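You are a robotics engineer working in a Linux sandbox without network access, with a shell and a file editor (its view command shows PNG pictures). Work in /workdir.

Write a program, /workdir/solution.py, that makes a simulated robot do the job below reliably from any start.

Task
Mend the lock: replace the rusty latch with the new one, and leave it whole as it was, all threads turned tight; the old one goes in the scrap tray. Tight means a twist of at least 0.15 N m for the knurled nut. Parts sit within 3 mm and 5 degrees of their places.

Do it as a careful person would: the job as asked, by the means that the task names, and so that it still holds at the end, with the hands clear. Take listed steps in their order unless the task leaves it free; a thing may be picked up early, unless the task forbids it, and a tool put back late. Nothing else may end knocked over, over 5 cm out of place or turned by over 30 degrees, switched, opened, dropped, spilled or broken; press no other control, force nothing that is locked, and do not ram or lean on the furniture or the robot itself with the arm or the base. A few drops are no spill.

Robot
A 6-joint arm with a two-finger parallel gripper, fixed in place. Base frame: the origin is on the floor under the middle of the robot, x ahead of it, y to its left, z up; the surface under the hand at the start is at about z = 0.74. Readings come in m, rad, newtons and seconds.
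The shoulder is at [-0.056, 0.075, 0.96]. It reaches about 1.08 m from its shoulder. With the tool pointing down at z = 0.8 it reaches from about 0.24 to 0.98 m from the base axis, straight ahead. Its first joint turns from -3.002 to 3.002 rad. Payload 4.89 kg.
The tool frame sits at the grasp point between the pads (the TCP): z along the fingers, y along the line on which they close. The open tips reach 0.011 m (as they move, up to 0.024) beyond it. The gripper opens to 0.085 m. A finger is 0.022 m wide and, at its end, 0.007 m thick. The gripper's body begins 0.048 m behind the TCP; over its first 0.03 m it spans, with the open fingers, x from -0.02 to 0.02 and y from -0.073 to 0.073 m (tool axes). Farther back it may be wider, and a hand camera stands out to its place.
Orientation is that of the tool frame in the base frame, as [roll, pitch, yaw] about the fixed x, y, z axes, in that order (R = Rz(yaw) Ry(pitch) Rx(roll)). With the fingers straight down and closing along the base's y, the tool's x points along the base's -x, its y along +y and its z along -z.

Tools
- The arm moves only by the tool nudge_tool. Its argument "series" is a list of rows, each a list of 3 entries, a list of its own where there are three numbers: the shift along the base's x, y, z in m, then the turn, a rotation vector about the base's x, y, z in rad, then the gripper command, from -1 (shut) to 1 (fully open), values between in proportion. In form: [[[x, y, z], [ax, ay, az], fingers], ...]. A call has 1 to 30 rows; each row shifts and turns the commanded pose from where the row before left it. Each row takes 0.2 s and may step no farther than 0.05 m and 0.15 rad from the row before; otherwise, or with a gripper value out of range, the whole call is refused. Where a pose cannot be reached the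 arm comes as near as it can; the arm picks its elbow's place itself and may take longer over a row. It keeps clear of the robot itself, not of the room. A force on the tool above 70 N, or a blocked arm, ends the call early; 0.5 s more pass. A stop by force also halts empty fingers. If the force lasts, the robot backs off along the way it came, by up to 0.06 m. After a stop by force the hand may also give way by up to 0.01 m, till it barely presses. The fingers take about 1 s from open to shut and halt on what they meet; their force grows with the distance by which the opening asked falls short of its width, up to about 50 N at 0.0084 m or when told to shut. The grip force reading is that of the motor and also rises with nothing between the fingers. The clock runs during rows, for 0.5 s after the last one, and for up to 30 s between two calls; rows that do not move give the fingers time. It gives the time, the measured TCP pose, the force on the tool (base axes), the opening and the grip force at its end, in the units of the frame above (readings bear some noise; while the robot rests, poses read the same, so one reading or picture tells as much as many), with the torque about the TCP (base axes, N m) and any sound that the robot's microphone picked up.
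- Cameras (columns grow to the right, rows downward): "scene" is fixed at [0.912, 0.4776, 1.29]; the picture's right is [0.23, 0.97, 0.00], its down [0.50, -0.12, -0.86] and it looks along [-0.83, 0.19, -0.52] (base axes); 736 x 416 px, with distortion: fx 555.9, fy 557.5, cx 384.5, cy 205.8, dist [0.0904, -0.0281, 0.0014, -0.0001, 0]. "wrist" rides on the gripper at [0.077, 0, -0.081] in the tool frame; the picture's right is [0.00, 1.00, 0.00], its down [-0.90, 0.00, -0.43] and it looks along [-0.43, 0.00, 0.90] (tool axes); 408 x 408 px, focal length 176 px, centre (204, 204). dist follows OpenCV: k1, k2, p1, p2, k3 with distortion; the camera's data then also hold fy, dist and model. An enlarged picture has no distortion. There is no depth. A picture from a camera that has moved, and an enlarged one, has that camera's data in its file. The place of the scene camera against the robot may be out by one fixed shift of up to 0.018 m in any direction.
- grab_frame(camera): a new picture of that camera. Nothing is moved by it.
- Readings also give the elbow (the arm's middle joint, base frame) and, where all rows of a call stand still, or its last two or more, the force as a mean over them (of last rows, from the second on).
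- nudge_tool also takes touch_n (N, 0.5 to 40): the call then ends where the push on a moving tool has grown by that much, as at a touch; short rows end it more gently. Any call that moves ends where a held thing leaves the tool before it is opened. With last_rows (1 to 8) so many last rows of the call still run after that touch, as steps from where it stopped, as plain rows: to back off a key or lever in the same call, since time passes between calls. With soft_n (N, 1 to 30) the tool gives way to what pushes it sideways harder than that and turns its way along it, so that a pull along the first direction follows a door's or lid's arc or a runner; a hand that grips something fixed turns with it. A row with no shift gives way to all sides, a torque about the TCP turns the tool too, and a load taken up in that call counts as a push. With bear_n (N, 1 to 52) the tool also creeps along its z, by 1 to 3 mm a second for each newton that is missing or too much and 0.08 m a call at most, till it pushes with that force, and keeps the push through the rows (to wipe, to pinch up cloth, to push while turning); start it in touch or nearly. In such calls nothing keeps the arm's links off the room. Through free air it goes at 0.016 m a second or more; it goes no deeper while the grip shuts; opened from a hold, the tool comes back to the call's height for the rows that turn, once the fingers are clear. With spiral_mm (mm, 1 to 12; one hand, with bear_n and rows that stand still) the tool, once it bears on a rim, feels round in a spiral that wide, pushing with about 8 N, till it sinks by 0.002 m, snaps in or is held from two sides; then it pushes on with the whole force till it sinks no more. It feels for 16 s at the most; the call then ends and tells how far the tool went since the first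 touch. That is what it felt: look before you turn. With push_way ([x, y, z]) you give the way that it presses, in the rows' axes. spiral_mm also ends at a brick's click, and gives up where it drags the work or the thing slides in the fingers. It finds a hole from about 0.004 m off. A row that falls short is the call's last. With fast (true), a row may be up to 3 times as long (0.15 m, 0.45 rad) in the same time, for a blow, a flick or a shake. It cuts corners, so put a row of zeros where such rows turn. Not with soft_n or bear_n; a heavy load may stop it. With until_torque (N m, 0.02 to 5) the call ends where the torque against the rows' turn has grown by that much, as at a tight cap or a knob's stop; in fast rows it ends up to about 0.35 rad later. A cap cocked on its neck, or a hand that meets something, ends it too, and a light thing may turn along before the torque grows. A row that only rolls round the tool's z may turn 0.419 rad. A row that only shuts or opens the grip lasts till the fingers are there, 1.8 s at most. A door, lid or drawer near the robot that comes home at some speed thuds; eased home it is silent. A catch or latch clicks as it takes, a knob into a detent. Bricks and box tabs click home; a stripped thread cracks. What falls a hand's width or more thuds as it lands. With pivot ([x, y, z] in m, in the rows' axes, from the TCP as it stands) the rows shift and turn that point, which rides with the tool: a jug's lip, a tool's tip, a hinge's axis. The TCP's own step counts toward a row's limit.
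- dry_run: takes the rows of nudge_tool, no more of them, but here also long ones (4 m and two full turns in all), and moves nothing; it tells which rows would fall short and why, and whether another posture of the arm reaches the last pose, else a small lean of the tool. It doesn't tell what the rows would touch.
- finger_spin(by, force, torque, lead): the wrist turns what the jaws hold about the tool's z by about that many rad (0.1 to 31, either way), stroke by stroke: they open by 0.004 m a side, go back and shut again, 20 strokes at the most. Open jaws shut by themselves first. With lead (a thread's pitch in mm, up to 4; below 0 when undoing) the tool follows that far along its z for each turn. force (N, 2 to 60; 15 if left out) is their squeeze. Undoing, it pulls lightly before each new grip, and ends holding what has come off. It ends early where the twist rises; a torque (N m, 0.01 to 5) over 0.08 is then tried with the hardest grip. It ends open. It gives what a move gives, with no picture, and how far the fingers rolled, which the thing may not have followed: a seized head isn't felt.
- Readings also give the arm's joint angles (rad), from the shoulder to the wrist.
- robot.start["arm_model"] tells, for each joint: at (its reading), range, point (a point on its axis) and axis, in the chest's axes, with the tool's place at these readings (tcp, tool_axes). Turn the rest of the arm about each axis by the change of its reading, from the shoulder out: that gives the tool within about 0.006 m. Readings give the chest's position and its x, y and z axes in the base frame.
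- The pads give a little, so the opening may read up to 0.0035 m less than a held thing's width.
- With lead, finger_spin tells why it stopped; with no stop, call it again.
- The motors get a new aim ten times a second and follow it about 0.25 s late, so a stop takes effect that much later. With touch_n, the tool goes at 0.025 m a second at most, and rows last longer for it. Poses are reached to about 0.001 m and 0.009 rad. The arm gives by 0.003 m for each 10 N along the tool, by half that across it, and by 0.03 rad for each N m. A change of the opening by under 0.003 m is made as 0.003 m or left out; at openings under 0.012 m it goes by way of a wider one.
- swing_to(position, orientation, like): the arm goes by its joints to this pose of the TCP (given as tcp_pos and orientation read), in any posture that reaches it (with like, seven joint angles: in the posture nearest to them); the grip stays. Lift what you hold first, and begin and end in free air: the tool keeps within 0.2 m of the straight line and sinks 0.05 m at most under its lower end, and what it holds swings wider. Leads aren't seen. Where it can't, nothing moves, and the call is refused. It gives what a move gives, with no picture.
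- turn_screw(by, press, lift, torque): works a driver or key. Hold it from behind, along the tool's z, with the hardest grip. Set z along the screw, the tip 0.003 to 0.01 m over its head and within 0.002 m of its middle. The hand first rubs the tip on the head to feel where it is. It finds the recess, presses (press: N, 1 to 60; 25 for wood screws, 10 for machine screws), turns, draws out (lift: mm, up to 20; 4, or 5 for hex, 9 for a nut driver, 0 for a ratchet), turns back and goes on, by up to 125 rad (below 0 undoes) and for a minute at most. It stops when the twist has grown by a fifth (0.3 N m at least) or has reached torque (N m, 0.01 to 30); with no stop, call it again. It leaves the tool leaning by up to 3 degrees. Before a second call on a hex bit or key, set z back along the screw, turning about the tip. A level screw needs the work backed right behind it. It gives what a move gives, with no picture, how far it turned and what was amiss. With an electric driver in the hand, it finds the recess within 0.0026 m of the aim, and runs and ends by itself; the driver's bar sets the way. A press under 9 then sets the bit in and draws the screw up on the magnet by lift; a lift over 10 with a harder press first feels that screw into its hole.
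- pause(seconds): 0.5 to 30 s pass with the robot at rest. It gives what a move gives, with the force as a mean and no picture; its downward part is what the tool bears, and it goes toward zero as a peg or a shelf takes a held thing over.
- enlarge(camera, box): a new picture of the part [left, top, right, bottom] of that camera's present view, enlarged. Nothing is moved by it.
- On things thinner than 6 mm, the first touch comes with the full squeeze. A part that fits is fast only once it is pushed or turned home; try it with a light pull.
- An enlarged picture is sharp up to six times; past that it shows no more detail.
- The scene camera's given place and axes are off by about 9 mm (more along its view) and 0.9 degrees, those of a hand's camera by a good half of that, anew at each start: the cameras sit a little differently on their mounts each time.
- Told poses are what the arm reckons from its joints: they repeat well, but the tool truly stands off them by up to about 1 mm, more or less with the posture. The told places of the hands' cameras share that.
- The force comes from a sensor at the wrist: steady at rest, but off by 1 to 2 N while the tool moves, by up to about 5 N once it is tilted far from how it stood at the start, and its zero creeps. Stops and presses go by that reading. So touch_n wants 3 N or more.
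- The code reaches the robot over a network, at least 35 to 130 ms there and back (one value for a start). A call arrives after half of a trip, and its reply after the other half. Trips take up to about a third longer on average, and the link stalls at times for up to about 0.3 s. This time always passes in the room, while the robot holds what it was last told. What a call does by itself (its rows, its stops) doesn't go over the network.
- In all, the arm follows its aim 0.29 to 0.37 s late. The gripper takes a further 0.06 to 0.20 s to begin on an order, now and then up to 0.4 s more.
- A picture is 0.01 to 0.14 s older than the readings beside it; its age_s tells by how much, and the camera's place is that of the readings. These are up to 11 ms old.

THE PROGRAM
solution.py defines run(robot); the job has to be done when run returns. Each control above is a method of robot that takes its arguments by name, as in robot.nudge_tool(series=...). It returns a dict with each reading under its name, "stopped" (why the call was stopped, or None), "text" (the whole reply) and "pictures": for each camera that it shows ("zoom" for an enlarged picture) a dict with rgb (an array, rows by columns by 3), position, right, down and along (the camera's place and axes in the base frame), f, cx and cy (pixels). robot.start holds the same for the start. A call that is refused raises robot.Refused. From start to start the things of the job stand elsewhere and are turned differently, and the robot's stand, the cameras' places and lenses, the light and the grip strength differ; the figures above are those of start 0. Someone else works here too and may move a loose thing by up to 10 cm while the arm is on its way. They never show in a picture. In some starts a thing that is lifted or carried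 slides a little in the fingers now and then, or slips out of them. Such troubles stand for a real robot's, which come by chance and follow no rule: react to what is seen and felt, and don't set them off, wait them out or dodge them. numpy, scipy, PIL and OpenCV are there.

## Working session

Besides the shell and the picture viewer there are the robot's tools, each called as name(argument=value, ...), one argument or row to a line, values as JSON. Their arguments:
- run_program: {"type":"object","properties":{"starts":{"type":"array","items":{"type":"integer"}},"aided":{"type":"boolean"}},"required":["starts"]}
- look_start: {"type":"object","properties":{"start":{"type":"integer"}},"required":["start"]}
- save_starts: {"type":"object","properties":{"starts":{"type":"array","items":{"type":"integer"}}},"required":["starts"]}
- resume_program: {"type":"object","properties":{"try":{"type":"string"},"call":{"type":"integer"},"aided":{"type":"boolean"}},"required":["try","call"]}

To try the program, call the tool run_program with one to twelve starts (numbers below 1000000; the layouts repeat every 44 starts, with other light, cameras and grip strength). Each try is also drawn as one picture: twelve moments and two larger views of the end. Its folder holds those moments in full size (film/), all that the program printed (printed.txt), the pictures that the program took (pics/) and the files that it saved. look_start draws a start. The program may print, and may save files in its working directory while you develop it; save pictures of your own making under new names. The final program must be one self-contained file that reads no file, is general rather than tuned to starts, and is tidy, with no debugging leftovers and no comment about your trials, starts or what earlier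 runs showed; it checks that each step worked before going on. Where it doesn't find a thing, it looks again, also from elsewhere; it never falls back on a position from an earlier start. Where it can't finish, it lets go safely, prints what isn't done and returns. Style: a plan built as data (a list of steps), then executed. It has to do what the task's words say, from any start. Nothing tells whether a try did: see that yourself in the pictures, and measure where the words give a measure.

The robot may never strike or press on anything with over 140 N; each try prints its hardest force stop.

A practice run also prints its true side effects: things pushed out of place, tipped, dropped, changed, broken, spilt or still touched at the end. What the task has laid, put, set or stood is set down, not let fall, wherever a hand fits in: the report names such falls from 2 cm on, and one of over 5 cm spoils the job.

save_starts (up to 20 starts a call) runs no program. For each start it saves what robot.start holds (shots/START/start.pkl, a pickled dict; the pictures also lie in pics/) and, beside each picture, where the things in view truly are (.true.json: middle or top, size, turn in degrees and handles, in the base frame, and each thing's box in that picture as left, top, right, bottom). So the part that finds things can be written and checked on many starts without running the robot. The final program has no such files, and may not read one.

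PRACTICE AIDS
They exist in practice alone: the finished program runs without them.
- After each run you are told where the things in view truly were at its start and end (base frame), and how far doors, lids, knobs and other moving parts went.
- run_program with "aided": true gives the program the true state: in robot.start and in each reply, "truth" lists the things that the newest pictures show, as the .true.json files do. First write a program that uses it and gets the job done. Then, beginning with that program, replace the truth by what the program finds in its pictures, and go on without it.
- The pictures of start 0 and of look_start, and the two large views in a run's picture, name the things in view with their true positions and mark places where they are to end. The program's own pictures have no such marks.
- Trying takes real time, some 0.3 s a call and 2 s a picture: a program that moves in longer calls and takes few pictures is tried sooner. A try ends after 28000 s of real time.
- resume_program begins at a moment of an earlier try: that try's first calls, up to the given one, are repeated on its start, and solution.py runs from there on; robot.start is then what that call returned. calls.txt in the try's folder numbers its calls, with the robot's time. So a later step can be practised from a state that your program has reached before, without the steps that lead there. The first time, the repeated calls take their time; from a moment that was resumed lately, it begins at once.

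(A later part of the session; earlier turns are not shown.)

```bash
cd /workdir && ls && cat mk.sh && cat src/a_geo.py && cat src/b_models.py
```

```text
aided.py
body.py
cal0.py
clean.py
dims.py
dump.py
geo.py
lib.py
m1.py
mk.sh
mont.py
ort.py
pics
rp.py
runs
shots
solution.py
src
start0
summ.py
summ2.py
t_scene.py
v2.py
vis.py
#!/bin/bash
cd /workdir; cat src/a_geo.py src/b_models.py src/c_arm.py src/d_job.py > clean.py
if [ "$1" = clean ]; then cp clean.py solution.py; else (cat clean.py src/z_dev.py; echo "STOP_AT = '$1'"; [ -n "$2" ] && cat $2) > solution.py; fi
python3 -m pyflakes clean.py 2>/dev/null; python3 -c "import ast;ast.parse(open('solution.py').read())"
"""Mends a lock: takes it apart, puts the new latch in place of the rusty one and closes it again.

Things are found by fitting simple solid models to the edges in the wrist camera's pictures.
The camera is calibrated on the closed lock first. Lengths are in metres, except in the models.
"""
from dataclasses import dataclass

import cv2
import numpy as np
from scipy.spatial.transform import Rotation

MM = 1e-3


# ---------------------------------------------------------------- poses

def pose(x=0.0, y=0.0, z=0.0, yaw=0.0):
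    """A level pose as a 4 x 4 matrix."""
    return twist([x, y, z, 0.0, 0.0, yaw])


def twist(six):
    """A shift and a rotation vector as a 4 x 4 matrix."""
    matrix = np.eye(4)
    matrix[:3, :3] = Rotation.from_rotvec(six[3:]).as_matrix()
    matrix[:3, 3] = six[:3]
    return matrix


def moved(matrix, points):
    return np.asarray(points) @ matrix[:3, :3].T + matrix[:3, 3]


def yaw_of(matrix):
    return np.arctan2(matrix[1, 0], matrix[0, 0])


def tilt_of(matrix):
    return np.arccos(np.clip(matrix[2, 2], -1, 1))


def nearest_angle(angle, wanted, period=2 * np.pi):
    return wanted + (angle - wanted + period / 2) % period - period / 2


def unit(vectors):
    return vectors / (np.linalg.norm(vectors, axis=-1, keepdims=True) + 1e-12)


def hand_pose(reading):
    """The TCP with z up and x away from the wrist camera: level when the fingers point down."""
    matrix = np.eye(4)
    matrix[:3, :3] = Rotation.from_euler('xyz', reading['orientation']).as_matrix() * [-1, 1, -1]
    matrix[:3, 3] = reading['tcp_pos']
    return matrix


# ---------------------------------------------------------------- shapes

class Prism:
    """An upright convex prism (corners anticlockwise, in mm) and points along its edges.

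    edges tells which of them are looked for in a picture: the 'outline', the whole top
    'rim', the rim of a 'hole', or None for a prism that only hides others.
    """

    def __init__(self, corners, low, high, tint, edges='outline'):
        corners, low, high = np.array(corners) * MM, low * MM, high * MM
        self.tint, self.edges = tint, edges
        up = np.array([0.0, 0.0, 1.0])
        foot = np.c_[corners, np.full(len(corners), low)]
        head = foot + (high - low) * up
        sides = unit(np.cross(np.roll(foot, -1, 0) - foot, up))
        self.corners = np.vstack([foot, head])
        self.normals = np.vstack([sides, up, -up])
        self.offsets = np.r_[np.sum(sides * foot, 1), high, -low]
        lines = []
        for i, side in enumerate(sides):
            lines.append((head[i], head[(i + 1) % len(head)], side, up))
            if edges == 'outline':
                lines.append((foot[i], foot[(i + 1) % len(foot)], side, -up))
                lines.append((foot[i], head[i], side, sides[i - 1]))
        rows = []
        for a, b, face, other in lines:
            count = max(1, round(np.linalg.norm(b - a) / (1.5 * MM)))
            rows += [(a + (b - a) * (k + 0.5) / count, unit(b - a), face, other) for k in range(count)]
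        self.points, self.tangents, self.faces, self.others = np.array(rows).transpose(1, 0, 2)

    def spans(self, point):
        """Whether the point lies straight over, in or under the prism."""
        return np.all(self.normals[:-2] @ point < self.offsets[:-2])

    def entry(self, eye, points):
        """The share of the way from eye to each point at which the prism is met (inf: missed)."""
        slope = (points - eye) @ self.normals.T
        cut = (self.offsets - 0.05 * MM - self.normals @ eye) / np.where(slope == 0, 1e-12, slope)
        first = np.where(slope < 0, cut, 0).max(1)
        last = np.where(slope >= 0, cut, np.inf).min(1)
        return np.where(first < last, first, np.inf)

    def seen_edges(self, eye):
        """Edge points that face the eye, their tangents and the ways out of the prism."""
        sight = eye - self.points
        side, other = np.sum(sight * self.faces, 1) > 0, np.sum(sight * self.others, 1) > 0
        if self.edges == 'outline':
            keep, hint = side != other, self.faces + self.others
        else:
            keep, hint = other, -self.faces if self.edges == 'hole' else self.faces
        out = unit(np.cross(self.tangents, sight))
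        out *= np.sign(np.sum(out * hint, 1, keepdims=True))
        return self.points[keep], self.tangents[keep], out[keep]


def box(x0, x1, y0, y1, low, high, tint, edges='outline'):
    y0, y1 = sorted((y0, y1))
    return Prism([(x0, y0), (x1, y0), (x1, y1), (x0, y1)], low, high, tint, edges)


def disc(x, y, radius, low, high, tint, edges='outline'):
    angles = np.arange(32) * np.pi / 16
    return Prism(np.c_[x + radius * np.cos(angles), y + radius * np.sin(angles)], low, high, tint, edges)


STUDS = [(-47.1, -28.1), (44.1, -3.1)]      # mm, from the middle of the cover
KNOB = (-6.0, -5.8)
PLATE = 3.0                                 # thickness of the cover
CASE_HEIGHT = 42.0                          # underside of the cover, over the bench
LATCH_SEAT = (20.4, 19.1, -21.0)


def nut_shape(x=0.0, y=0.0, z=0.0):
    return [disc(x, y, 11.3, z, z + 13, 'steel', 'rim'), disc(x, y, 2.5, z, z + 13, 'steel', 'hole')]


def cover_shape(low=0.0):
    return [box(-60, 60, -43, 43, low, PLATE, 'dark'), disc(*KNOB, 12.9, PLATE, 23.2, 'brass')]


def lock_shape():
    return cover_shape(-22.5) + nut_shape(*STUDS[0], PLATE) + nut_shape(*STUDS[1], PLATE)


def latch_shape(tint):
    """Tail plate, shank, spring, collar and bevelled head, which points along x."""
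    return [box(-55.8, -49.5, -10.6, 10.6, 1, 12.5, tint),
            box(-49.5, 24, -5, 5, 2, 10.8, tint),
            box(-42, -14.3, -7.5, 7.5, 0, 14, tint, None),
            box(-14.3, -11.4, -7.9, 7.9, 0.5, 14.5, tint),
            Prism([(24, -11), (43.1, -11), (55.1, 8.2), (55.1, 11), (24, 11)], 0, 17.3, tint)]


def tray_shape():
    corners = [(80, 44), (74, 50), (-74, 50), (-80, 44)]
    return [Prism(corners + [(-x, -y) for x, y in corners], 8, 22, 'red')]


def gripper_shape(opening):
    """Boxes round the pads, the fingers and the palm, in the frame of the hand."""
    half = opening / MM / 2 - 0.5
    tip = -np.interp(opening, [0.022, 0.04, 0.06, 0.085], [23.7, 22.3, 18.6, 10.8])
    shape = [box(-21, 21, -15, 15, 38, 70, 'dark', None)]
    for side in (-1, 1):
        shape += [box(-11, 11, side * half, side * (half + 9), tip, tip + 38, 'dark', None),
                  box(-9, 9, side * (half + 8), side * (half + 17), tip + 4, tip + 38, 'dark', None),
                  box(-21, 21, side * min(half, 9), side * 90, tip + 30, 70, 'dark', None)]
    return shape


# ---------------------------------------------------------------- pictures

BENCH_COLOUR = np.array([0.85, 1.14, 1.01])


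def ramp(values, low, high):
    return np.clip((values - low) / (high - low), 0, 1)


def sample(image, pixels):
    pixels = pixels.astype(np.float32)
    return cv2.remap(image, pixels[..., 0], pixels[..., 1], cv2.INTER_LINEAR, borderMode=cv2.BORDER_REPLICATE)


def colour_cast(rgb):
    """The camera's gain in each colour, judged by the green bench."""
    colours = rgb.reshape(-1, 3).astype(float) + 1
    red, green, blue = colours.T
    bench = colours[(green > 1.2 * red) & (green > 0.95 * blue) & (green > 70) & (green < 245)]
    if len(bench) < 500:
        return np.ones(3)
    return np.median(bench / bench.mean(1, keepdims=True), 0) / BENCH_COLOUR


class View:
    """A picture, the camera that took it, and how well each pixel matches the tints of the models."""

    def __init__(self, picture, cast, mount=np.zeros(6)):
        self.rgb = picture['rgb'].astype(np.float32)
        self.told = np.eye(4)
        self.told[:3] = np.array([picture[key] for key in ('right', 'down', 'along', 'position')]).T
        self.told[:3, :3] = Rotation.from_matrix(self.told[:3, :3]).as_matrix()
        self.camera = self.told @ twist(mount)
        self.focal = np.array([picture['f'], picture.get('fy', picture['f'])])
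        self.centre = np.array([picture['cx'], picture['cy']]) - 0.5
        self.distortion = picture.get('dist', [0, 0])[:2]
        self.hand = None
        self.clear = np.zeros(self.rgb.shape[:2], np.float32)
        self.clear[3:-3, 3:-3] = 1
        smooth = cv2.GaussianBlur(self.rgb, (0, 0), 0.7) / cast.astype(np.float32)
        total = smooth.sum(2)
        red, green, blue = smooth.transpose(2, 0, 1) / (total + 20)
        grey = 1 - ramp(np.maximum(np.abs(green - red), np.abs(red - blue) * 0.7), 0.04, 0.085)
        glare = np.interp(total, [350, 550, 700], [0.15, 0.065, 0.03]).astype(np.float32)    # bright brass is pale
        yellow = (np.minimum(red, green) - blue) / glare
        self.tints = {
            'dark': grey * (1 - ramp(total, 230, 370)),
            'steel': grey * ramp(total, 130, 280),
            'brass': ramp(yellow, 0.75, 1.25) * ramp(2 * green - red - blue, -0.01, 0.02),
            'rust': ramp(red - green, 0.08, 0.16) * ramp(green - blue - 0.12 * (red - green), -0.01, 0.02),
            'red': ramp(red - green, 0.15, 0.25),
            'bench': ramp(green - red, 0.04, 0.08)}

    def pixels(self, points, camera=None):
        local = moved(np.linalg.inv(self.camera if camera is None else camera), points)
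        flat = local[..., :2] / np.maximum(local[..., 2:], 1e-3)
        square = np.minimum(np.sum(flat ** 2, -1, keepdims=True), 1.5)
        k1, k2 = self.distortion
        return np.clip(flat * (1 + k1 * square + k2 * square ** 2) * self.focal + self.centre, -2e4, 2e4)

    def blot(self, shape, place):
        """Marks the pixels that a shape covers as showing nothing of use."""
        for prism in shape:
            hull = cv2.convexHull(self.pixels(moved(place, prism.corners)).astype(np.int32))
            cv2.fillConvexPoly(self.clear, hull, 0)
            cv2.polylines(self.clear, [hull], True, 0, 5)

    def from_above(self, tint, xs, ys, z):
        """A map of a tint on a level plane: 1 where it is, -1 where it is not, 0 where unseen."""
        pixels = self.pixels(np.stack(np.meshgrid(xs, ys, [z], indexing='ij'), -1)[:, :, 0])
        return (2 * sample(self.tints[tint], pixels) - 1) * sample(self.clear, pixels)


# ---------------------------------------------------------------- searching

def landmarks(shape):
    """Points on a shape's top faces (positive weights) and just beside them (negative ones)."""
    marks = []
    for tint in {prism.tint for prism in shape}:
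        on, beside = [], []
        for prism in shape:
            if prism.tint != tint or prism.edges not in ('outline', 'rim'):
                continue
            top = (prism.others[:, 2] > 0.5)
            points, out = prism.points[top], prism.faces[top]
            every = max(1, len(points) // 20)
            inner = np.vstack([(points - 2.5 * MM * out)[::every], ((points + points.mean(0)) / 2)[::2 * every]])
            outer = (points + 5 * MM * out)[::every]
            on += [p for p in inner if not any(q.spans(p) and q.offsets[-2] > p[2] for q in shape)]
            beside += [p for p in outer if not any(q.spans(p) and q.tint == tint for q in shape)]
        marks += [(p, tint, 1 / len(on)) for p in on] + [(p, tint, -1 / len(beside)) for p in beside]
    scale = sum(abs(weight) for _, _, weight in marks)
    return [(point, tint, weight / scale) for point, tint, weight in marks]


def search(view, shape, middle, radius, z, period, cell=2 * MM, count=3):
    """The level poses at height z that best match a shape's tints, as (score, pose), best first."""
    marks = landmarks(shape)
    pad = int(max(np.hypot(*point[:2]) for point, _, _ in marks) / cell) + 2
    size = 2 * int(radius / cell) + 1
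    steps = (np.arange(size + 2 * pad) - pad - size // 2) * cell
    maps = {key: view.from_above(key[0], middle[0] + steps, middle[1] + steps, z + key[1])
            for key in {(tint, round(point[2], 3)) for point, tint, _ in marks}}
    best, best_yaw = np.full((size, size), -1.0), np.zeros((size, size))
    for yaw in np.arange(0, max(period, 0.01), np.pi / 36):
        score, turn = np.zeros((size, size), np.float32), pose(yaw=yaw)
        for point, tint, weight in marks:
            i, j = pad + np.rint(moved(turn, point)[:2] / cell).astype(int)
            score += weight * maps[tint, round(point[2], 3)][i:i + size, j:j + size]
        best_yaw[score > best] = yaw
        best = np.maximum(best, score)
    found, apart = [], int(0.02 / cell)
    for _ in range(count):
        i, j = np.unravel_index(np.argmax(best), best.shape)
        found.append((best[i, j], pose(middle[0] + steps[pad + i], middle[1] + steps[pad + j], z, best_yaw[i, j])))
        best[max(0, i - apart):i + apart, max(0, j - apart):j + apart] = -1
    return found


# ---------------------------------------------------------------- fitting

@dataclass
class Edges:
    """Points on a model's edges, paired with the edges found near them in a view."""
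    view: View
    points: np.ndarray
    pixels: np.ndarray
    normals: np.ndarray     # scaled so that a step in pixels becomes one in mm
    merit: np.ndarray

    def gaps(self, place, camera=None):
        return np.sum((self.pixels - self.view.pixels(moved(place, self.points), camera)) * self.normals, 1)


def visible_edges(view, shape, place):
    """Rows of (point, tangent, way out, tint) for the model's edges that the view can show."""
    eye = moved(np.linalg.inv(place), view.camera[:3, 3])
    for prism in shape:
        if prism.edges is None:
            continue
        points, tangents, out = prism.seen_edges(eye)
        beside = points + 0.7 * MM * out
        keep = np.ones(len(points), bool)
        for other in shape:
            if other is not prism and other.edges != 'hole':
                keep &= other.entry(eye, points) > 1
                if other.tint == prism.tint and prism.edges == 'outline':
                    keep &= np.isinf(other.entry(eye, beside))
        if keep.any():
            keep &= sample(view.clear, view.pixels(moved(place, points))[None])[0] > 0.99
        if keep.any():
            yield points[keep], tangents[keep], out[keep], prism.tint


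def match_edges(view, shape, place, reach):
    """Looks up to reach mm across each edge for a sharp change, best one where the tint ends."""
    columns = [(np.zeros((0, 3)), np.zeros((0, 2)), np.zeros((0, 2)), np.zeros(0))]
    for points, tangents, out, tint in visible_edges(view, shape, place):
        at = view.pixels(moved(place, points))
        along = unit(view.pixels(moved(place, points + MM * tangents)) - at)
        across = view.pixels(moved(place, points + MM * out)) - at
        across -= along * np.sum(across * along, 1, keepdims=True)
        scale, across = np.linalg.norm(across, axis=1), unit(across)
        span = max(2.5, reach * np.median(scale))
        steps = np.arange(-np.ceil(span) - 4, np.ceil(span) + 4.1, 0.5)
        lines = at[:, None] + steps[:, None] * across[:, None]
        colour = sum(sample(view.rgb, lines + k * along[:, None]) for k in (-1.5, 0, 1.5)) / 3
        tinted = sample(view.tints[tint], lines)
        slope = np.linalg.norm(colour[:, 10:-6] - colour[:, 6:-10], axis=2)
        fall = (tinted[:, :-16] + tinted[:, 4:-12] - tinted[:, 12:-4] - tinted[:, 16:]) / 2
        steps = steps[8:-8]
        peak = np.zeros(slope.shape, bool)
        peak[:, 1:-1] = (slope[:, 1:-1] >= slope[:, :-2]) & (slope[:, 1:-1] > slope[:, 2:])
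        merit = peak * slope / (slope + 20) * np.clip(0.35 + fall, 0, 1) * sample(view.clear, lines[:, 8:-8])
        best = np.clip(np.argmax(merit * np.exp(-0.5 * (steps / span) ** 2), 1), 1, len(steps) - 2)
        rows = np.arange(len(at))
        before, top, after = (slope[rows, best + k] for k in (-1, 0, 1))
        shift = steps[best] + 0.25 * np.clip((before - after) / np.minimum(before - 2 * top + after, -1e-6), -1, 1)
        columns.append((points, at + shift[:, None] * across, across / scale[:, None], merit[rows, best]))
    return Edges(view, *(np.concatenate(column) for column in zip(*columns)))


def fit(views, shape, guess, spread, reach=5.0, mount=None, mount_spread=()):
    """Moves a shape from a guess till its edges lie on those in the views.

    spread says how far it may plausibly shift and turn, in its own frame. If a mount is given,
    that is fitted too. Gives the pose, the least share of edges that a view bears
    out, and the mount.
    """
    scale = np.r_[spread, mount_spread]
    state = np.r_[np.zeros(6), mount if mount_spread else ()] / scale

    def gaps(state, matches):
        change = state * scale
        place = guess @ twist(change[:6])
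        return [m.gaps(place, m.view.told @ twist(change[6:]) if mount_spread else None) for m in matches]

    for reach in np.r_[reach, np.geomspace(reach, 0.8, 5)]:
        if mount_spread:
            for view in views:
                view.camera = view.told @ twist((state * scale)[6:])
        matches = [match_edges(view, shape, guess @ twist((state * scale)[:6]), reach) for view in views]
        merit = np.concatenate([m.merit for m in matches])
        start, now = state.copy(), np.concatenate(gaps(state, matches))
        slopes = np.array([np.concatenate(gaps(state + 0.01 * step, matches)) - now
                           for step in np.eye(len(state))]).T / 0.01
        for width in reach * np.array([0.6, 0.4, 0.3, 0.25, 0.25, 0.25]):
            weights = 0.3 * merit / (width ** 2 + (now + slopes @ (state - start)) ** 2)
            weighted = slopes.T * weights
            state = np.linalg.solve(weighted @ slopes + np.eye(len(state)), weighted @ (slopes @ start - now))
    shares = []
    for m, gap in zip(matches, gaps(state, matches)):
        allowed = np.maximum(0.6, 0.9 * np.linalg.norm(m.normals, axis=1))
        shares.append(np.sum((np.abs(gap) < allowed) * ramp(m.merit, 0.08, 0.25)) / max(len(gap), 25))
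    return guess @ twist((state * scale)[:6]), min(shares), (state * scale)[6:]
```

```bash
cd /workdir && cat src/c_arm.py && cat src/z_dev.py
```

```text
# ---------------------------------------------------------------- the arm

CAMERA_IN_HAND = pose(-0.077, 0, 0.082, np.pi / 2) @ twist([0, 0, 0, np.radians(154.5), 0, 0])
FINGERTIPS = np.array([0, 0, -0.024])       # in the frame of the hand
WRIST_HEIGHT = 0.242                        # of the wrist's axes over the TCP
UP = np.array([0.0, 0.0, 1.0])
STILL = (np.zeros(3), np.zeros(3))


class Trouble(Exception):
    """A step went wrong; it may be tried again."""


class Dropped(Trouble):
    """What the fingers held has left them."""


def heading(yaw):
    return np.array([np.cos(yaw), np.sin(yaw), 0.0])


def bearing(point):
    return np.arctan2(point[1], point[0])


class Arm:
    """Moves the hand, fingers down, and takes pictures with its camera."""

    def __init__(self, robot):
        self.robot, self.reading = robot, robot.start
        self.fingers = 1.0
        self.cast = colour_cast(robot.start['pictures']['wrist']['rgb'])
        self.lens = View(robot.start['pictures']['wrist'], self.cast)
        self.mount = np.zeros(6)

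    @property
    def hand(self):
        return hand_pose(self.reading)

    @property
    def height(self):
        return self.reading['tcp_pos'][2]

    @property
    def opening(self):
        return self.reading['gripper_width']

    def call(self, control, **arguments):
        """Uses a control that moves the arm, and gives the reason for its stop, if any."""
        self.reading = control(**arguments)
        stopped = self.reading['stopped'] or ''
        if 'left the tool' in stopped:
            raise Dropped('it left the fingers')
        return stopped

    def follow(self, steps, **options):
        """Runs (shift, turn) steps; tells whether they ended at a touch."""
        rows = [[list(map(float, shift)), list(map(float, turn)), self.fingers] for shift, turn in steps]
        for first in range(0, len(rows), 30):
            stopped = self.call(self.robot.nudge_tool, series=rows[first:first + 30], **options)
            if 'as much as was asked' in stopped:
                return True
            if stopped:
                raise Trouble('the arm was stopped: ' + stopped)
        return False

    def set_opening(self, opening):
        self.fingers = float(np.clip(opening / 0.085 * 2 - 1, -1, 1))
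        self.follow([STILL])

    def move(self, point, yaw=None):
        """Glides to a point, on a way bowed towards the robot. No yaw: the last joint stays."""
        hand, joints = self.hand, self.reading['joint angles']
        way = np.asarray(point) - hand[:3, 3]
        facing = joints[0] + nearest_angle(bearing(point) - bearing(hand[:3, 3]), 0)
        first = nearest_angle(yaw_of(hand), joints[0] - joints[-1])
        last = facing - np.clip(joints[-1], -2.2, 2.2) if yaw is None else nearest_angle(yaw, facing)
        lean = Rotation.from_matrix((pose(yaw=-first) @ hand)[:3, :3]).as_rotvec()
        count = int(1.5 * max(np.linalg.norm(way) / 0.035, abs(last - first) / 0.13, np.linalg.norm(lean) / 0.03)) + 1
        share = np.linspace(0, 1, count + 1)[:, None]
        share = share ** 2 * (3 - 2 * share)
        bow = -0.15 * np.linalg.norm(way[:2]) * heading(bearing(point))
        shifts = np.diff(share * way + np.sin(np.pi * share) * bow, axis=0)
        attitudes = Rotation.from_rotvec((first + share * (last - first)) * UP) * Rotation.from_rotvec((1 - share) * lean)
        self.follow(list(zip(shifts, (attitudes[1:] * attitudes[:-1].inv()).as_rotvec())) + [STILL])

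    def travel(self, point, yaw=None):
        """Goes to a point by the higher of the two ends' levels."""
        level = max(self.height, point[2])
        self.rise(level)
        self.move([point[0], point[1], level], yaw)
        if level > point[2] + 3 * MM:
            self.move(point, yaw)

    def rise(self, z):
        """Goes straight up to height z, if it is lower; it starts slowly."""
        way = z - self.height
        if way > 3 * MM:
            count = int(np.sqrt(way / (1.5 * MM)) + way / 0.03) + 1
            self.follow([(way * step * UP, STILL[1]) for step in np.diff(np.linspace(0, 1, count + 1) ** 2)])

    def draw_out(self, way):
        """Pulls straight up, gently; tells whether nothing held against it."""
        return not self.follow([(3 * MM * UP, STILL[1])] * int(way / (3 * MM)), touch_n=20)

    def lower(self, z, beyond=0.0):
        """Feels its way straight down to height z, or beyond it; gives how far over z it ended."""
        for _ in range(3):
            before = self.height
            way = before - z + beyond
            slow = min(way, beyond + 6 * MM)
            steps = []
            for length, stride in ((way - slow, 4 * MM), (slow, 1.2 * MM)):
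                count = int(np.ceil(length / stride))
                steps += [(-length / count * UP, STILL[1]) for _ in range(count)]
            touched = self.follow(steps, touch_n=4)
            if not touched or self.height < z + 2.5 * MM or before - self.height < 1.5 * MM:
                break
        return self.height - z

    def align(self, point, yaw, tolerance):
        """Brings the fingertips over a point, going by the camera's place, the finest reading.

        The big joints move in steps of a millimetre or so, so the last bit is done by the wrist.
        """
        for _ in range(6):
            hand = self.look().hand
            error = (point - moved(hand, FINGERTIPS)) * [1, 1, 0]
            turn = nearest_angle(yaw - yaw_of(hand), 0)
            if np.linalg.norm(error) < tolerance and abs(turn) < 10 * tolerance:
                return
            if np.linalg.norm(error) > 0.02 or abs(turn) > 0.1:
                raise Trouble('the hand is not where it was sent')
            lean = np.cross(error, UP) / WRIST_HEIGHT if np.linalg.norm(error) < 1.2 * MM else 0
            self.follow([(error, lean + turn * UP), STILL])

    def look(self, shape=None, place=None):
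        """A view from the wrist camera, enlarged round a shape if one is given."""
        if shape is None:
            picture = self.robot.grab_frame(camera='wrist')['pictures']['wrist']
        else:
            camera = self.hand @ CAMERA_IN_HAND @ twist(self.mount)
            corners = self.lens.pixels(moved(place, np.vstack([prism.corners for prism in shape])), camera)
            limit = self.lens.clear.shape[0]
            margin = 0.016 * self.lens.focal[0] / np.linalg.norm(place[:3, 3] - camera[:3, 3])
            size = int(np.clip(np.ptp(corners, axis=0).max() + 2 * margin, limit / 6, limit))
            left, top = (int(v) for v in np.clip((corners.min(0) + corners.max(0) - size) / 2, 0, limit - size))
            picture = self.robot.enlarge(camera='wrist', box=[left, top, left + size, top + size])['pictures']['zoom']
        view = View(picture, self.cast, self.mount)
        view.hand = view.told @ np.linalg.inv(CAMERA_IN_HAND)
        view.blot(gripper_shape(self.opening), view.hand)
        return view


# ================================================================ development harness
import pickle as _pickle, time as _time, sys as _sys
_log = open('log.txt', 'w'); _rec = []; _state = {}
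def _L(*a): print(f"{_state.get('t', 0):6.1f}", *a, file=_log, flush=True)
def _P(T): return f"({T[0,3]*1e3:.1f} {T[1,3]*1e3:.1f} {T[2,3]*1e3:.1f} | " + ' '.join(f'{a:.1f}' for a in Rotation.from_matrix(T[:3, :3]).as_euler('xyz', degrees=True)) + ')'
class _Robot:
    def __init__(s, robot): s._r = robot; s.start = robot.start; s.Refused = robot.Refused; s.n = 0
    def __getattr__(s, name):
        def f(**kw):
            r = getattr(s._r, name)(**kw); s.n += 1; _state['t'] = r.get('time', _state.get('t', 0))
            if r.get('pictures'):
                _state['pic'] = len(_rec); _rec.append(dict(call=s.n, pic=next(iter(r['pictures'].values())), truth=r.get('truth'), w=_state.get('w', .085)))
                _state['truth'] = r.get('truth')
            else:
                _state['w'] = r['gripper_width']
                if r['stopped'] or name != 'nudge_tool' or 'touch_n' in kw:
                    _L('   ', s.n, name, np.round(np.array(r['tcp_pos']) * 1e3, 1), 'w', r['gripper_width'], 'F', r['ft_force'], (r['stopped'] or '')[:70], [l for l in r['text'].split('\n') if l.startswith(('fingers rolled', 'sound', 'heard'))] or '')
            return r
        return f
_fit, _search, _attempt, _run, _Vinit, _look = fit, search, attempt, run, View.__init__, Arm.look
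def _vinit(s, picture, cast, mount=np.zeros(6)):
    _Vinit(s, picture, cast, mount); s.id = _state.get('pic')
    if s.id is not None: _rec[s.id].update(cast=cast, mount=mount, view=s)
View.__init__ = _vinit
_fits = []
def fit(views, shape, guess, spread, *a):
    out = _fit(views, shape, guess, spread, *a); who = _sys._getframe(1)
    while who.f_code.co_name.startswith('<'): who = who.f_back
    part = who.f_locals.get('part'); name = part.name if part else 'lock'
    _fits.append(dict(ids=[v.id for v in views], who=who.f_code.co_name, name=name, guess=guess, spread=spread, args=a, out=out))
    extra = f'mount {np.round(out[2]*1e3, 1)}' if len(out[2]) else 'hand ' + _P(np.linalg.inv(views[-1].hand) @ out[0]) if who.f_code.co_name == 'inspect' else ''
    tr = [t for t in (_state.get('truth') or []) if name.split()[-1] in t['name'] and name.split()[0] in t['name'] and 'centre' in t]
    tr = min(tr, key=lambda t: np.linalg.norm(t['centre'] - out[0][:3, 3])) if tr else None
    _L(f'  fit#{len(_fits)-1}', who.f_code.co_name, name, [v.id for v in views][-2:], f'{out[1]:.2f}', _P(out[0]), extra, f"T{tr['centre']} {tr['yaw']} {tr['tilt']}" if tr else '')
    return out
def search(view, shape, *a):
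    out = _search(view, shape, *a); _L('  search', view.id, ' '.join(f'{s:.2f}@{T[0,3]:.3f},{T[1,3]:.3f}' for s, T in out)); return out
_align = Arm.align
def _al(s, point, yaw, tol):
    E = []
    def lk(*a):
        v = _look(s, *a); _rec[v.id]['skip'] = True; E.append(np.round(np.r_[(point - moved(v.hand, FINGERTIPS))[:2], nearest_angle(yaw - yaw_of(v.hand), 0)] * 1e3, 1).tolist()); return v
    s.look = lk
    try: _align(s, point, yaw, tol)
    finally: del s.look; _L('  align', E)
Arm.align = _al
class _Stop(Exception): pass
def attempt(job, what, *a):
    _L('STEP', what, f'call {job.robot.n} cpu {_time.process_time():.0f}'); _state['job'] = job
    if what == STOP_AT: raise _Stop()
    return _attempt(job, what, *a)
_recover = Job.recover
def _rc(s, t): _L('TROUBLE', t); _recover(s, t)
Job.recover = _rc
def run(robot):
    try: _run(_Robot(robot))
    except _Stop: pass
    finally:
        for r in _rec:
            v = r.pop('view', None)
            if r.get('skip'): r['pic'] = None
            elif v is not None: r['clear'] = np.packbits(v.clear > .5)
        _pickle.dump(dict(rec=_rec, fits=_fits), open('data.pkl', 'wb'))
```

```bash
cd /workdir && cat src/d_job.py
```

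```text
# ---------------------------------------------------------------- the job

BENCH = 0.74
HIGH = 1.05             # the hand is over everything on the bench
CARRY = 0.098           # height of the TCP over the bench that takes a held part over the lock
LOOK = 0.11             # the same for a close look
CASE_OPENING = 0.015    # there is no more room for the fingers beside the latch
NUT_TORQUE = 0.3
PITCH = 0.8

FLAT = [0.01, 0.01, 0.01, 0.01, 0.01, 0.1]              # spreads: shifts, then turns
LOOSE = [0.01, 0.01, 0.01, 0.06, 0.06, 0.1]
HELD = [0.005, 0.001, 0.004, 0.005, 0.05, 0.03]
BORNE_OUT = 0.5         # share of a model's edges that a picture has to show


@dataclass(eq=False)
class Part:
    name: str
    shape: list
    period: float               # the turn after which it looks the same (0: it is round)
    grip: tuple = (0, 0, 0)     # mm: where the TCP goes to take it
    width: float = 0.0          # the opening that holds it
    room: float = 0.06          # radius of free bench that it and the fingers need
    entry: float = 0.0          # its height over its seat where it meets its guides
    place: np.ndarray = None    # where it was last seen
    seat: np.ndarray = None     # where it belongs in the lock
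    fell: bool = False
    misses: int = 0

    @property
    def grip_point(self):
        return moved(self.place, np.array(self.grip) * MM)


class Job:
    """What is known of the scene, and the steps that the plan is made of."""

    def __init__(self, robot):
        self.robot, self.arm = robot, Arm(robot)
        self.lock = Part('lock', lock_shape(), 2 * np.pi)
        self.tray = Part('scrap tray', tray_shape(), np.pi, room=0.12)
        self.cover = Part('cover', cover_shape(), 2 * np.pi, (*KNOB, 29.5), 0.026, 0.1, 0.008)
        self.nuts = [Part('nut', nut_shape(), 0, (0, 0, 26.2), 0.021, 0.055, 0.006) for _ in STUDS]
        self.rusty, self.new = (Part(name, latch_shape(tint), 2 * np.pi, (5.5, 0, 26.7), 0.01, 0.08, 0.021)
                                for name, tint in (('rusty latch', 'rust'), ('new latch', 'brass')))
        self.bench = BENCH
        self.spots = self.free = None       # points of the bench and the free radius round each
        self.held = self.in_hand = None     # the part in the fingers and its pose in the hand

    # ---- finding things

    def look(self, part=None, place=None):
        """A view, of a part if one is given, without what is held and nuts that are not meant."""
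        view = self.arm.look(part.shape, place) if part else self.arm.look()
        if self.held and self.held is not part:
            view.blot(self.held.shape, view.hand @ self.in_hand)
        return view

    def overlook(self, point, z=HIGH):
        """Puts the camera over a point, as far as the arm reaches."""
        target = np.clip(np.hypot(*point[:2]) + 0.03, 0.35, 0.85) * heading(bearing(point))
        self.arm.travel(target + z * UP, bearing(point))

    def lookouts(self):
        """Points round the lock from over which the bench can be seen."""
        middle = self.lock.place[:3, 3]
        out, left = heading(bearing(middle)), heading(bearing(middle) + np.pi / 2)
        return [middle - near * out + side * left for near, side in
                ((0.18, 0.2), (0.18, -0.15), (0, 0), (0.35, 0), (0, 0.35), (0, -0.35), (0.35, 0.4), (0.35, -0.4))]

    def spot(self, part, middle, radius, levels):
        """Looks for a part round a point, from where the hand is; tells whether it is there."""
        view = self.look()
        for other in self.nuts:
            if part in self.nuts and other is not part:
                view.blot(other.shape, other.place)
        cell = max(2 * MM, radius / 130)
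        found = [hit for z in levels for hit in search(view, part.shape, middle, radius, z, part.period, cell)]
        for score, guess in sorted(found, key=lambda hit: -hit[0])[:4]:
            if score < 0.3:
                break
            close = self.look(part, guess)
            turns = (0, np.pi) if part.period > np.pi else (0,)
            fits = [fit([close], part.shape, guess @ pose(yaw=turn), LOOSE if part.fell else FLAT, 8) for turn in turns]
            place, share, _ = max(fits, key=lambda result: result[1])
            if share > BORNE_OUT:
                part.place = place
                return True
        return False

    def seek(self, part):
        """Looks for a part near its last place, then from higher up, then all over the bench."""
        levels = self.bench + np.array([0, 0.021, 0.045] if part.fell else [0])
        views = [(point, HIGH, 0.35) for point in self.lookouts()]
        if part.place is not None:
            views = [(part.place[:3, 3], self.bench + z, radius) for z, radius in ((0.15, 0.14), (0.24, 0.25))] + views
        if not self.held:
            self.arm.set_opening(0.085)
        for point, z, radius in views:
            self.overlook(point, z)
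            if self.spot(part, point, radius, levels):
                return
        raise Trouble(f'the {part.name} is nowhere to be seen')

    def locate(self, part):
        """Measures where a part lies from two close views; the hand ends over it."""
        for _ in range(3):
            point, yaw, views = part.grip_point, self.hand_yaw(part), []
            point[2] = self.bench + LOOK
            if not self.held and self.arm.opening < 0.05:
                self.arm.rise(point[2])
                self.arm.set_opening(0.06)
            for ahead in (0.045, 0):
                self.arm.travel(point + ahead * heading(yaw), yaw)
                views.append(self.look(part, part.place))
            place, share, _ = fit(views, part.shape, part.place, LOOSE)
            if share > BORNE_OUT:
                part.place = place
                return
            self.seek(part)
        raise Trouble(f'the place of the {part.name} cannot be measured')

    def is_at(self, part, seat, slack=2 * MM):
        offset = np.linalg.inv(seat) @ part.place
        return (np.linalg.norm(offset[:2, 3]) < slack and abs(offset[2, 3]) < slack + MM
                and (not part.period or max(abs(yaw_of(offset)), tilt_of(offset)) < 0.06))

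    def on_stud(self, part):
        return part in self.nuts and any(self.is_at(part, nut.seat @ pose(z=3 * MM), 4 * MM) for nut in self.nuts)

    def free_spot(self, part):
        """A pose on bare bench near the lock, on the robot's side."""
        free = self.free
        for other in (self.tray, self.cover, self.rusty, self.new, *self.nuts):
            if other is not part:
                free = np.minimum(free, np.linalg.norm(self.spots - other.place[:2, 3], axis=1) - other.room + 0.025)
        middle = self.lock.place[:3, 3]
        distance = np.linalg.norm(self.spots - (middle - 0.1 * heading(bearing(middle)))[:2], axis=1)
        spot = self.spots[np.argmin(distance + 20 * np.maximum(part.room - free, 0))]
        return pose(*spot, self.bench, yaw_of(self.lock.place))

    # ---- handling parts

    def hand_yaw(self, part):
        """The hand's yaw for a part: camera towards the robot, and able to reach the seat too."""
        facing = bearing(part.place[:3, 3])
        if not part.period:
            return facing + (0, np.pi / 3, -np.pi / 3, np.pi / 2)[part.misses % 4]

        def cost(flip):
            twists = [abs(nearest_angle(yaw_of(place) + flip - bearing(place[:3, 3]), 0))
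                      for place in (part.place, part.seat) if place is not None]
            return twists[0] + 10 * max(0, max(twists) - 2.6)
        return yaw_of(part.place) + min((0, np.pi), key=cost)

    def take(self, part):
        """Takes a part from wherever it lies, unscrewing it if need be, and lifts it."""
        if self.held is part:
            return
        arm = self.arm
        self.locate(part)
        point, yaw = part.grip_point, self.hand_yaw(part)
        in_case = part in (self.rusty, self.new) and self.is_at(part, part.seat, 6 * MM)
        if in_case:
            point -= 0.7 * MM * self.lock.place[:3, 1]
        arm.set_opening(CASE_OPENING if in_case else part.width + 0.015)
        arm.move(point + 0.026 * UP, yaw)
        arm.align(point, yaw, 0.45 * MM if in_case else 0.8 * MM)
        if arm.lower(point[2]) > 4 * MM:
            part.misses += 1
            raise Trouble(f'something is in the way of the fingers at the {part.name}')
        if self.on_stud(part):
            self.unscrew()
        arm.set_opening(0)
        if abs(arm.opening - part.width) > 2.5 * MM:
            raise Trouble(f'the fingers did not close on the {part.name}')
        self.held = part
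        if part.period:
            self.in_hand = np.linalg.inv(arm.hand) @ part.place
        else:
            self.in_hand = pose(z=part.place[2, 3] - point[2])
        if not arm.draw_out(part.entry + 4 * MM):
            self.release(part)
            raise Trouble(f'the {part.name} is stuck')
        arm.rise(self.bench + CARRY)

    def unscrew(self):
        """Spins the nut between the fingers till it comes off its stud."""
        for _ in range(6):
            if 'come off' in self.arm.call(self.robot.finger_spin, by=-31, force=15, torque=1.0, lead=-PITCH):
                return
        raise Trouble('the nut does not come off')

    def release(self, part, opening=None):
        """Opens the fingers round the held part and draws them back."""
        part.place, part.fell = self.arm.hand @ self.in_hand, False
        self.held = None
        self.arm.set_opening(opening or part.width + 0.015)
        self.arm.rise(self.bench + LOOK)

    def aim(self, part, target):
        """Where the fingertips have to be, and the hand's yaw, for the held part to be at a pose."""
        if not part.period:
            yaw = yaw_of(self.arm.hand)
            return target[:3, 3] + moved(pose(yaw=yaw), FINGERTIPS - self.in_hand[:3, 3]), yaw
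        return moved(target @ np.linalg.inv(self.in_hand), FINGERTIPS), yaw_of(target) - yaw_of(self.in_hand)

    def put_down(self, part, target):
        """Sets the held part down on a surface, by feel; tells whether that is where it should be."""
        point, yaw = self.aim(part, target)
        self.arm.travel([*point[:2], self.bench + CARRY], yaw if part.period else None)
        self.inspect(part)
        point, _ = self.aim(part, target)
        over = self.arm.lower(point[2] - FINGERTIPS[2], beyond=8 * MM)
        if not -6.5 * MM < over < 8 * MM:
            self.arm.rise(self.bench + CARRY)
            return False
        self.release(part)
        return True

    def inspect(self, part):
        """Measures how the held part sits in the fingers; tells whether it is clearly seen there."""
        if abs(self.arm.opening - part.width) > 6 * MM:
            raise Dropped('it is no longer in the fingers')
        view = self.look(part, self.arm.hand @ self.in_hand)
        place, share, _ = fit([view], part.shape, view.hand @ self.in_hand, HELD)
        if share > BORNE_OUT:
            self.in_hand = np.linalg.inv(view.hand) @ place
        return share > BORNE_OUT

    def offer(self, part, target, entry):
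        """Lowers the held part onto a pose in the lock, trying beside it where it is blocked."""
        arm = self.arm
        for x, y in ((0, 0), (0, 0), (0, 0.8), (0, -0.8), (-1, 0), (1, 0), (-1, 1), (1, -1), (1, 1), (-1, -1)):
            shifted = target @ pose(x * MM, y * MM)
            point, yaw = self.aim(part, shifted)
            arm.travel([*point[:2], self.bench + CARRY], yaw if part.period else bearing(point))
            if not self.inspect(part) or tilt_of(self.in_hand) > 0.05:
                self.lay_aside(part)
                raise Trouble(f'the {part.name} sat askew in the fingers')
            point, yaw = self.aim(part, shifted)
            z = point[2] - FINGERTIPS[2]
            if arm.lower(z + entry + 3 * MM) > 2 * MM:
                continue
            arm.align(point, yaw, 0.35 * MM)
            if arm.lower(z, beyond=4 * MM) < 3 * MM:
                return
        raise Trouble(f'the {part.name} does not go into its place')

    def recover(self, trouble):
        """Gets the hand clear after a trouble, and notes where a dropped part left it."""
        arm = self.arm
        if isinstance(trouble, Dropped) and self.held:
            part, self.held = self.held, None
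            part.place, part.fell = pose(*arm.hand[:2, 3], self.bench, yaw_of(arm.hand @ self.in_hand)), True
            arm.call(self.robot.pause, seconds=2)
        if not self.held:
            arm.set_opening(arm.opening + 0.005)
        arm.rise(self.bench + CARRY)

    # ---- the steps

    def find_lock(self):
        level = BENCH + CASE_HEIGHT * MM
        picture = self.robot.grab_frame(camera='scene')['pictures']['scene']
        scene = View(picture, colour_cast(picture['rgb']))
        hints = [place[:3, 3] for _, place in search(scene, self.lock.shape, (0.2, 0), 1.0, level, 2 * np.pi, 4 * MM)]
        for hint in hints + [0.65 * heading(angle) for angle in (0.7, 1.4, 0, -0.7, -1.4)]:
            self.overlook(hint)
            if self.spot(self.lock, hint, 0.35, [level]):
                return
        raise Trouble('the lock is nowhere to be seen')

    def calibrate(self):
        """Views the lock with the hand turned several ways, to learn its pose and the camera's."""
        arm, lock, views = self.arm, self.lock, []
        guess = pose(*lock.place[:2, 3], BENCH + CASE_HEIGHT * MM, yaw_of(lock.place))
        for degrees, z, ahead in ((0, 0.2, -0.02), (-45, 0.17, 0.02), (-90, 0.12, 0.035),
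                                  (0, 0.12, 0.045), (45, 0.17, 0), (90, 0.12, 0.025)):
            yaw = bearing(guess[:3, 3]) + np.radians(degrees)
            arm.travel(np.array([*guess[:2, 3], BENCH + z]) + ahead * heading(yaw), yaw)
            views.append(self.look(lock, lock.place))
            lock.place, share, arm.mount = fit(views, lock.shape, guess, [0.02, 0.02, 0.0005, 0.002, 0.002, 0.1], 12,
                                               arm.mount, [0.006] * 3 + [0.01] * 3)
            guess = pose(*lock.place[:2, 3], guess[2, 3], yaw_of(lock.place))
        if share < BORNE_OUT:
            arm.mount = np.zeros(6)
            self.find_lock()
            raise Trouble('the views of the lock do not agree')
        lock.place = guess
        self.cover.seat = self.cover.place = guess
        self.rusty.seat = self.new.seat = self.rusty.place = guess @ pose(*np.array(LATCH_SEAT) * MM)
        for nut, (x, y) in zip(self.nuts, STUDS):
            nut.seat = nut.place = guess @ pose(x * MM, y * MM, PLATE * MM)

    def survey(self):
        """Maps the bare bench, and finds the new latch and the tray."""
        cell = 4 * MM
        xs, ys = (centre + np.arange(-0.5, 0.5, cell) for centre in self.lock.place[:2, 3])
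        bare = []
        for point in self.lookouts()[1::-1]:
            self.overlook(point)
            bare.append(self.look().from_above('bench', xs, ys, self.bench))
        free = cv2.distanceTransform((np.max(bare, 0) > 0.2).astype(np.uint8), cv2.DIST_L2, 5) * cell
        spots = np.stack(np.meshgrid(xs, ys, indexing='ij'), -1)
        handy = np.abs(np.linalg.norm(spots, axis=-1) - 0.62) < 0.27
        self.spots, self.free = spots[handy], free[handy]
        for part in (self.new, self.tray):
            self.seek(part)

    def lay_aside(self, part):
        self.take(part)
        for _ in range(4):
            spot = self.free_spot(part)
            if self.put_down(part, spot):
                return self.locate(part)
            self.free = np.minimum(self.free, np.linalg.norm(self.spots - spot[:2, 3], axis=1))
        raise Trouble(f'no place for the {part.name} was found on the bench')

    def scrap(self, part):
        self.take(part)
        self.locate(self.tray)
        yaw = nearest_angle(yaw_of(self.tray.place), yaw_of(self.arm.hand @ self.in_hand), np.pi)
        if not self.put_down(part, pose(*self.tray.place[:2, 3], self.bench + 4 * MM, yaw)):
            raise Trouble("the tray's floor was not felt")
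        self.locate(part)
        self.locate(self.tray)
        ends = moved(np.linalg.inv(self.tray.place) @ part.place, [[-0.05, 0, 0], [0.05, 0, 0]])
        if np.any(np.abs(ends) > [0.074, 0.044, 0.012]):
            raise Trouble(f'the {part.name} does not lie in the tray')

    def seat(self, part):
        self.take(part)
        self.offer(part, part.seat, part.entry)
        self.release(part, CASE_OPENING if part is self.new else None)
        self.locate(part)
        if not self.is_at(part, part.seat):
            raise Trouble(f'the {part.name} is not in its seat')

    def screw_on(self, nut):
        self.take(nut)
        self.offer(nut, nut.seat @ pose(z=nut.entry), 0)
        stopped = ''
        for _ in range(5):
            stopped = stopped or self.arm.call(self.robot.finger_spin, by=31, force=15, torque=NUT_TORQUE, lead=PITCH)
        self.release(nut)
        self.locate(nut)
        if 'torque asked for' not in stopped or not self.is_at(nut, nut.seat):
            raise Trouble('the nut is not down and tight')

    def withdraw(self):
        """Sets down anything still held and takes the hand away from the work."""
        if self.held:
            self.lay_aside(self.held)
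        self.arm.rise(HIGH)


def plan(job):
    """The steps in their order: what each does, its routine and the parts that it works on."""
    first, second = job.nuts
    return [
        ('find the lock', job.find_lock),
        ('calibrate the wrist camera', job.calibrate),
        ('find the new latch and the scrap tray', job.survey),
        ('unscrew the first nut and lay it aside', job.lay_aside, first),
        ('unscrew the second nut and lay it aside', job.lay_aside, second),
        ('lift the cover off', job.lay_aside, job.cover),
        ('put the rusty latch in the scrap tray', job.scrap, job.rusty),
        ('fit the new latch', job.seat, job.new),
        ('put the cover back', job.seat, job.cover),
        ('screw the first nut tight', job.screw_on, first),
        ('screw the second nut tight', job.screw_on, second),
    ]


def attempt(job, what, routine, *parts):
    """Runs a step, again after each trouble; tells whether it worked in the end."""
    trouble = None
    for _ in range(6):
        try:
            if trouble:
                job.recover(trouble)
            routine(*parts)
            return True
        except (Trouble, job.robot.Refused) as error:
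            trouble = error
            print(f'Trouble while trying to {what}: {error}')
    return False


def run(robot):
    job = Job(robot)
    steps = plan(job)
    while steps and attempt(job, *steps[0]):
        steps.pop(0)
    attempt(job, 'get the hand clear', job.withdraw)
    if steps:
        print('Not done: ' + '; '.join(step[0] for step in steps) + '.')
    else:
        print('The lock is mended and the rusty latch is in the scrap tray.')
```

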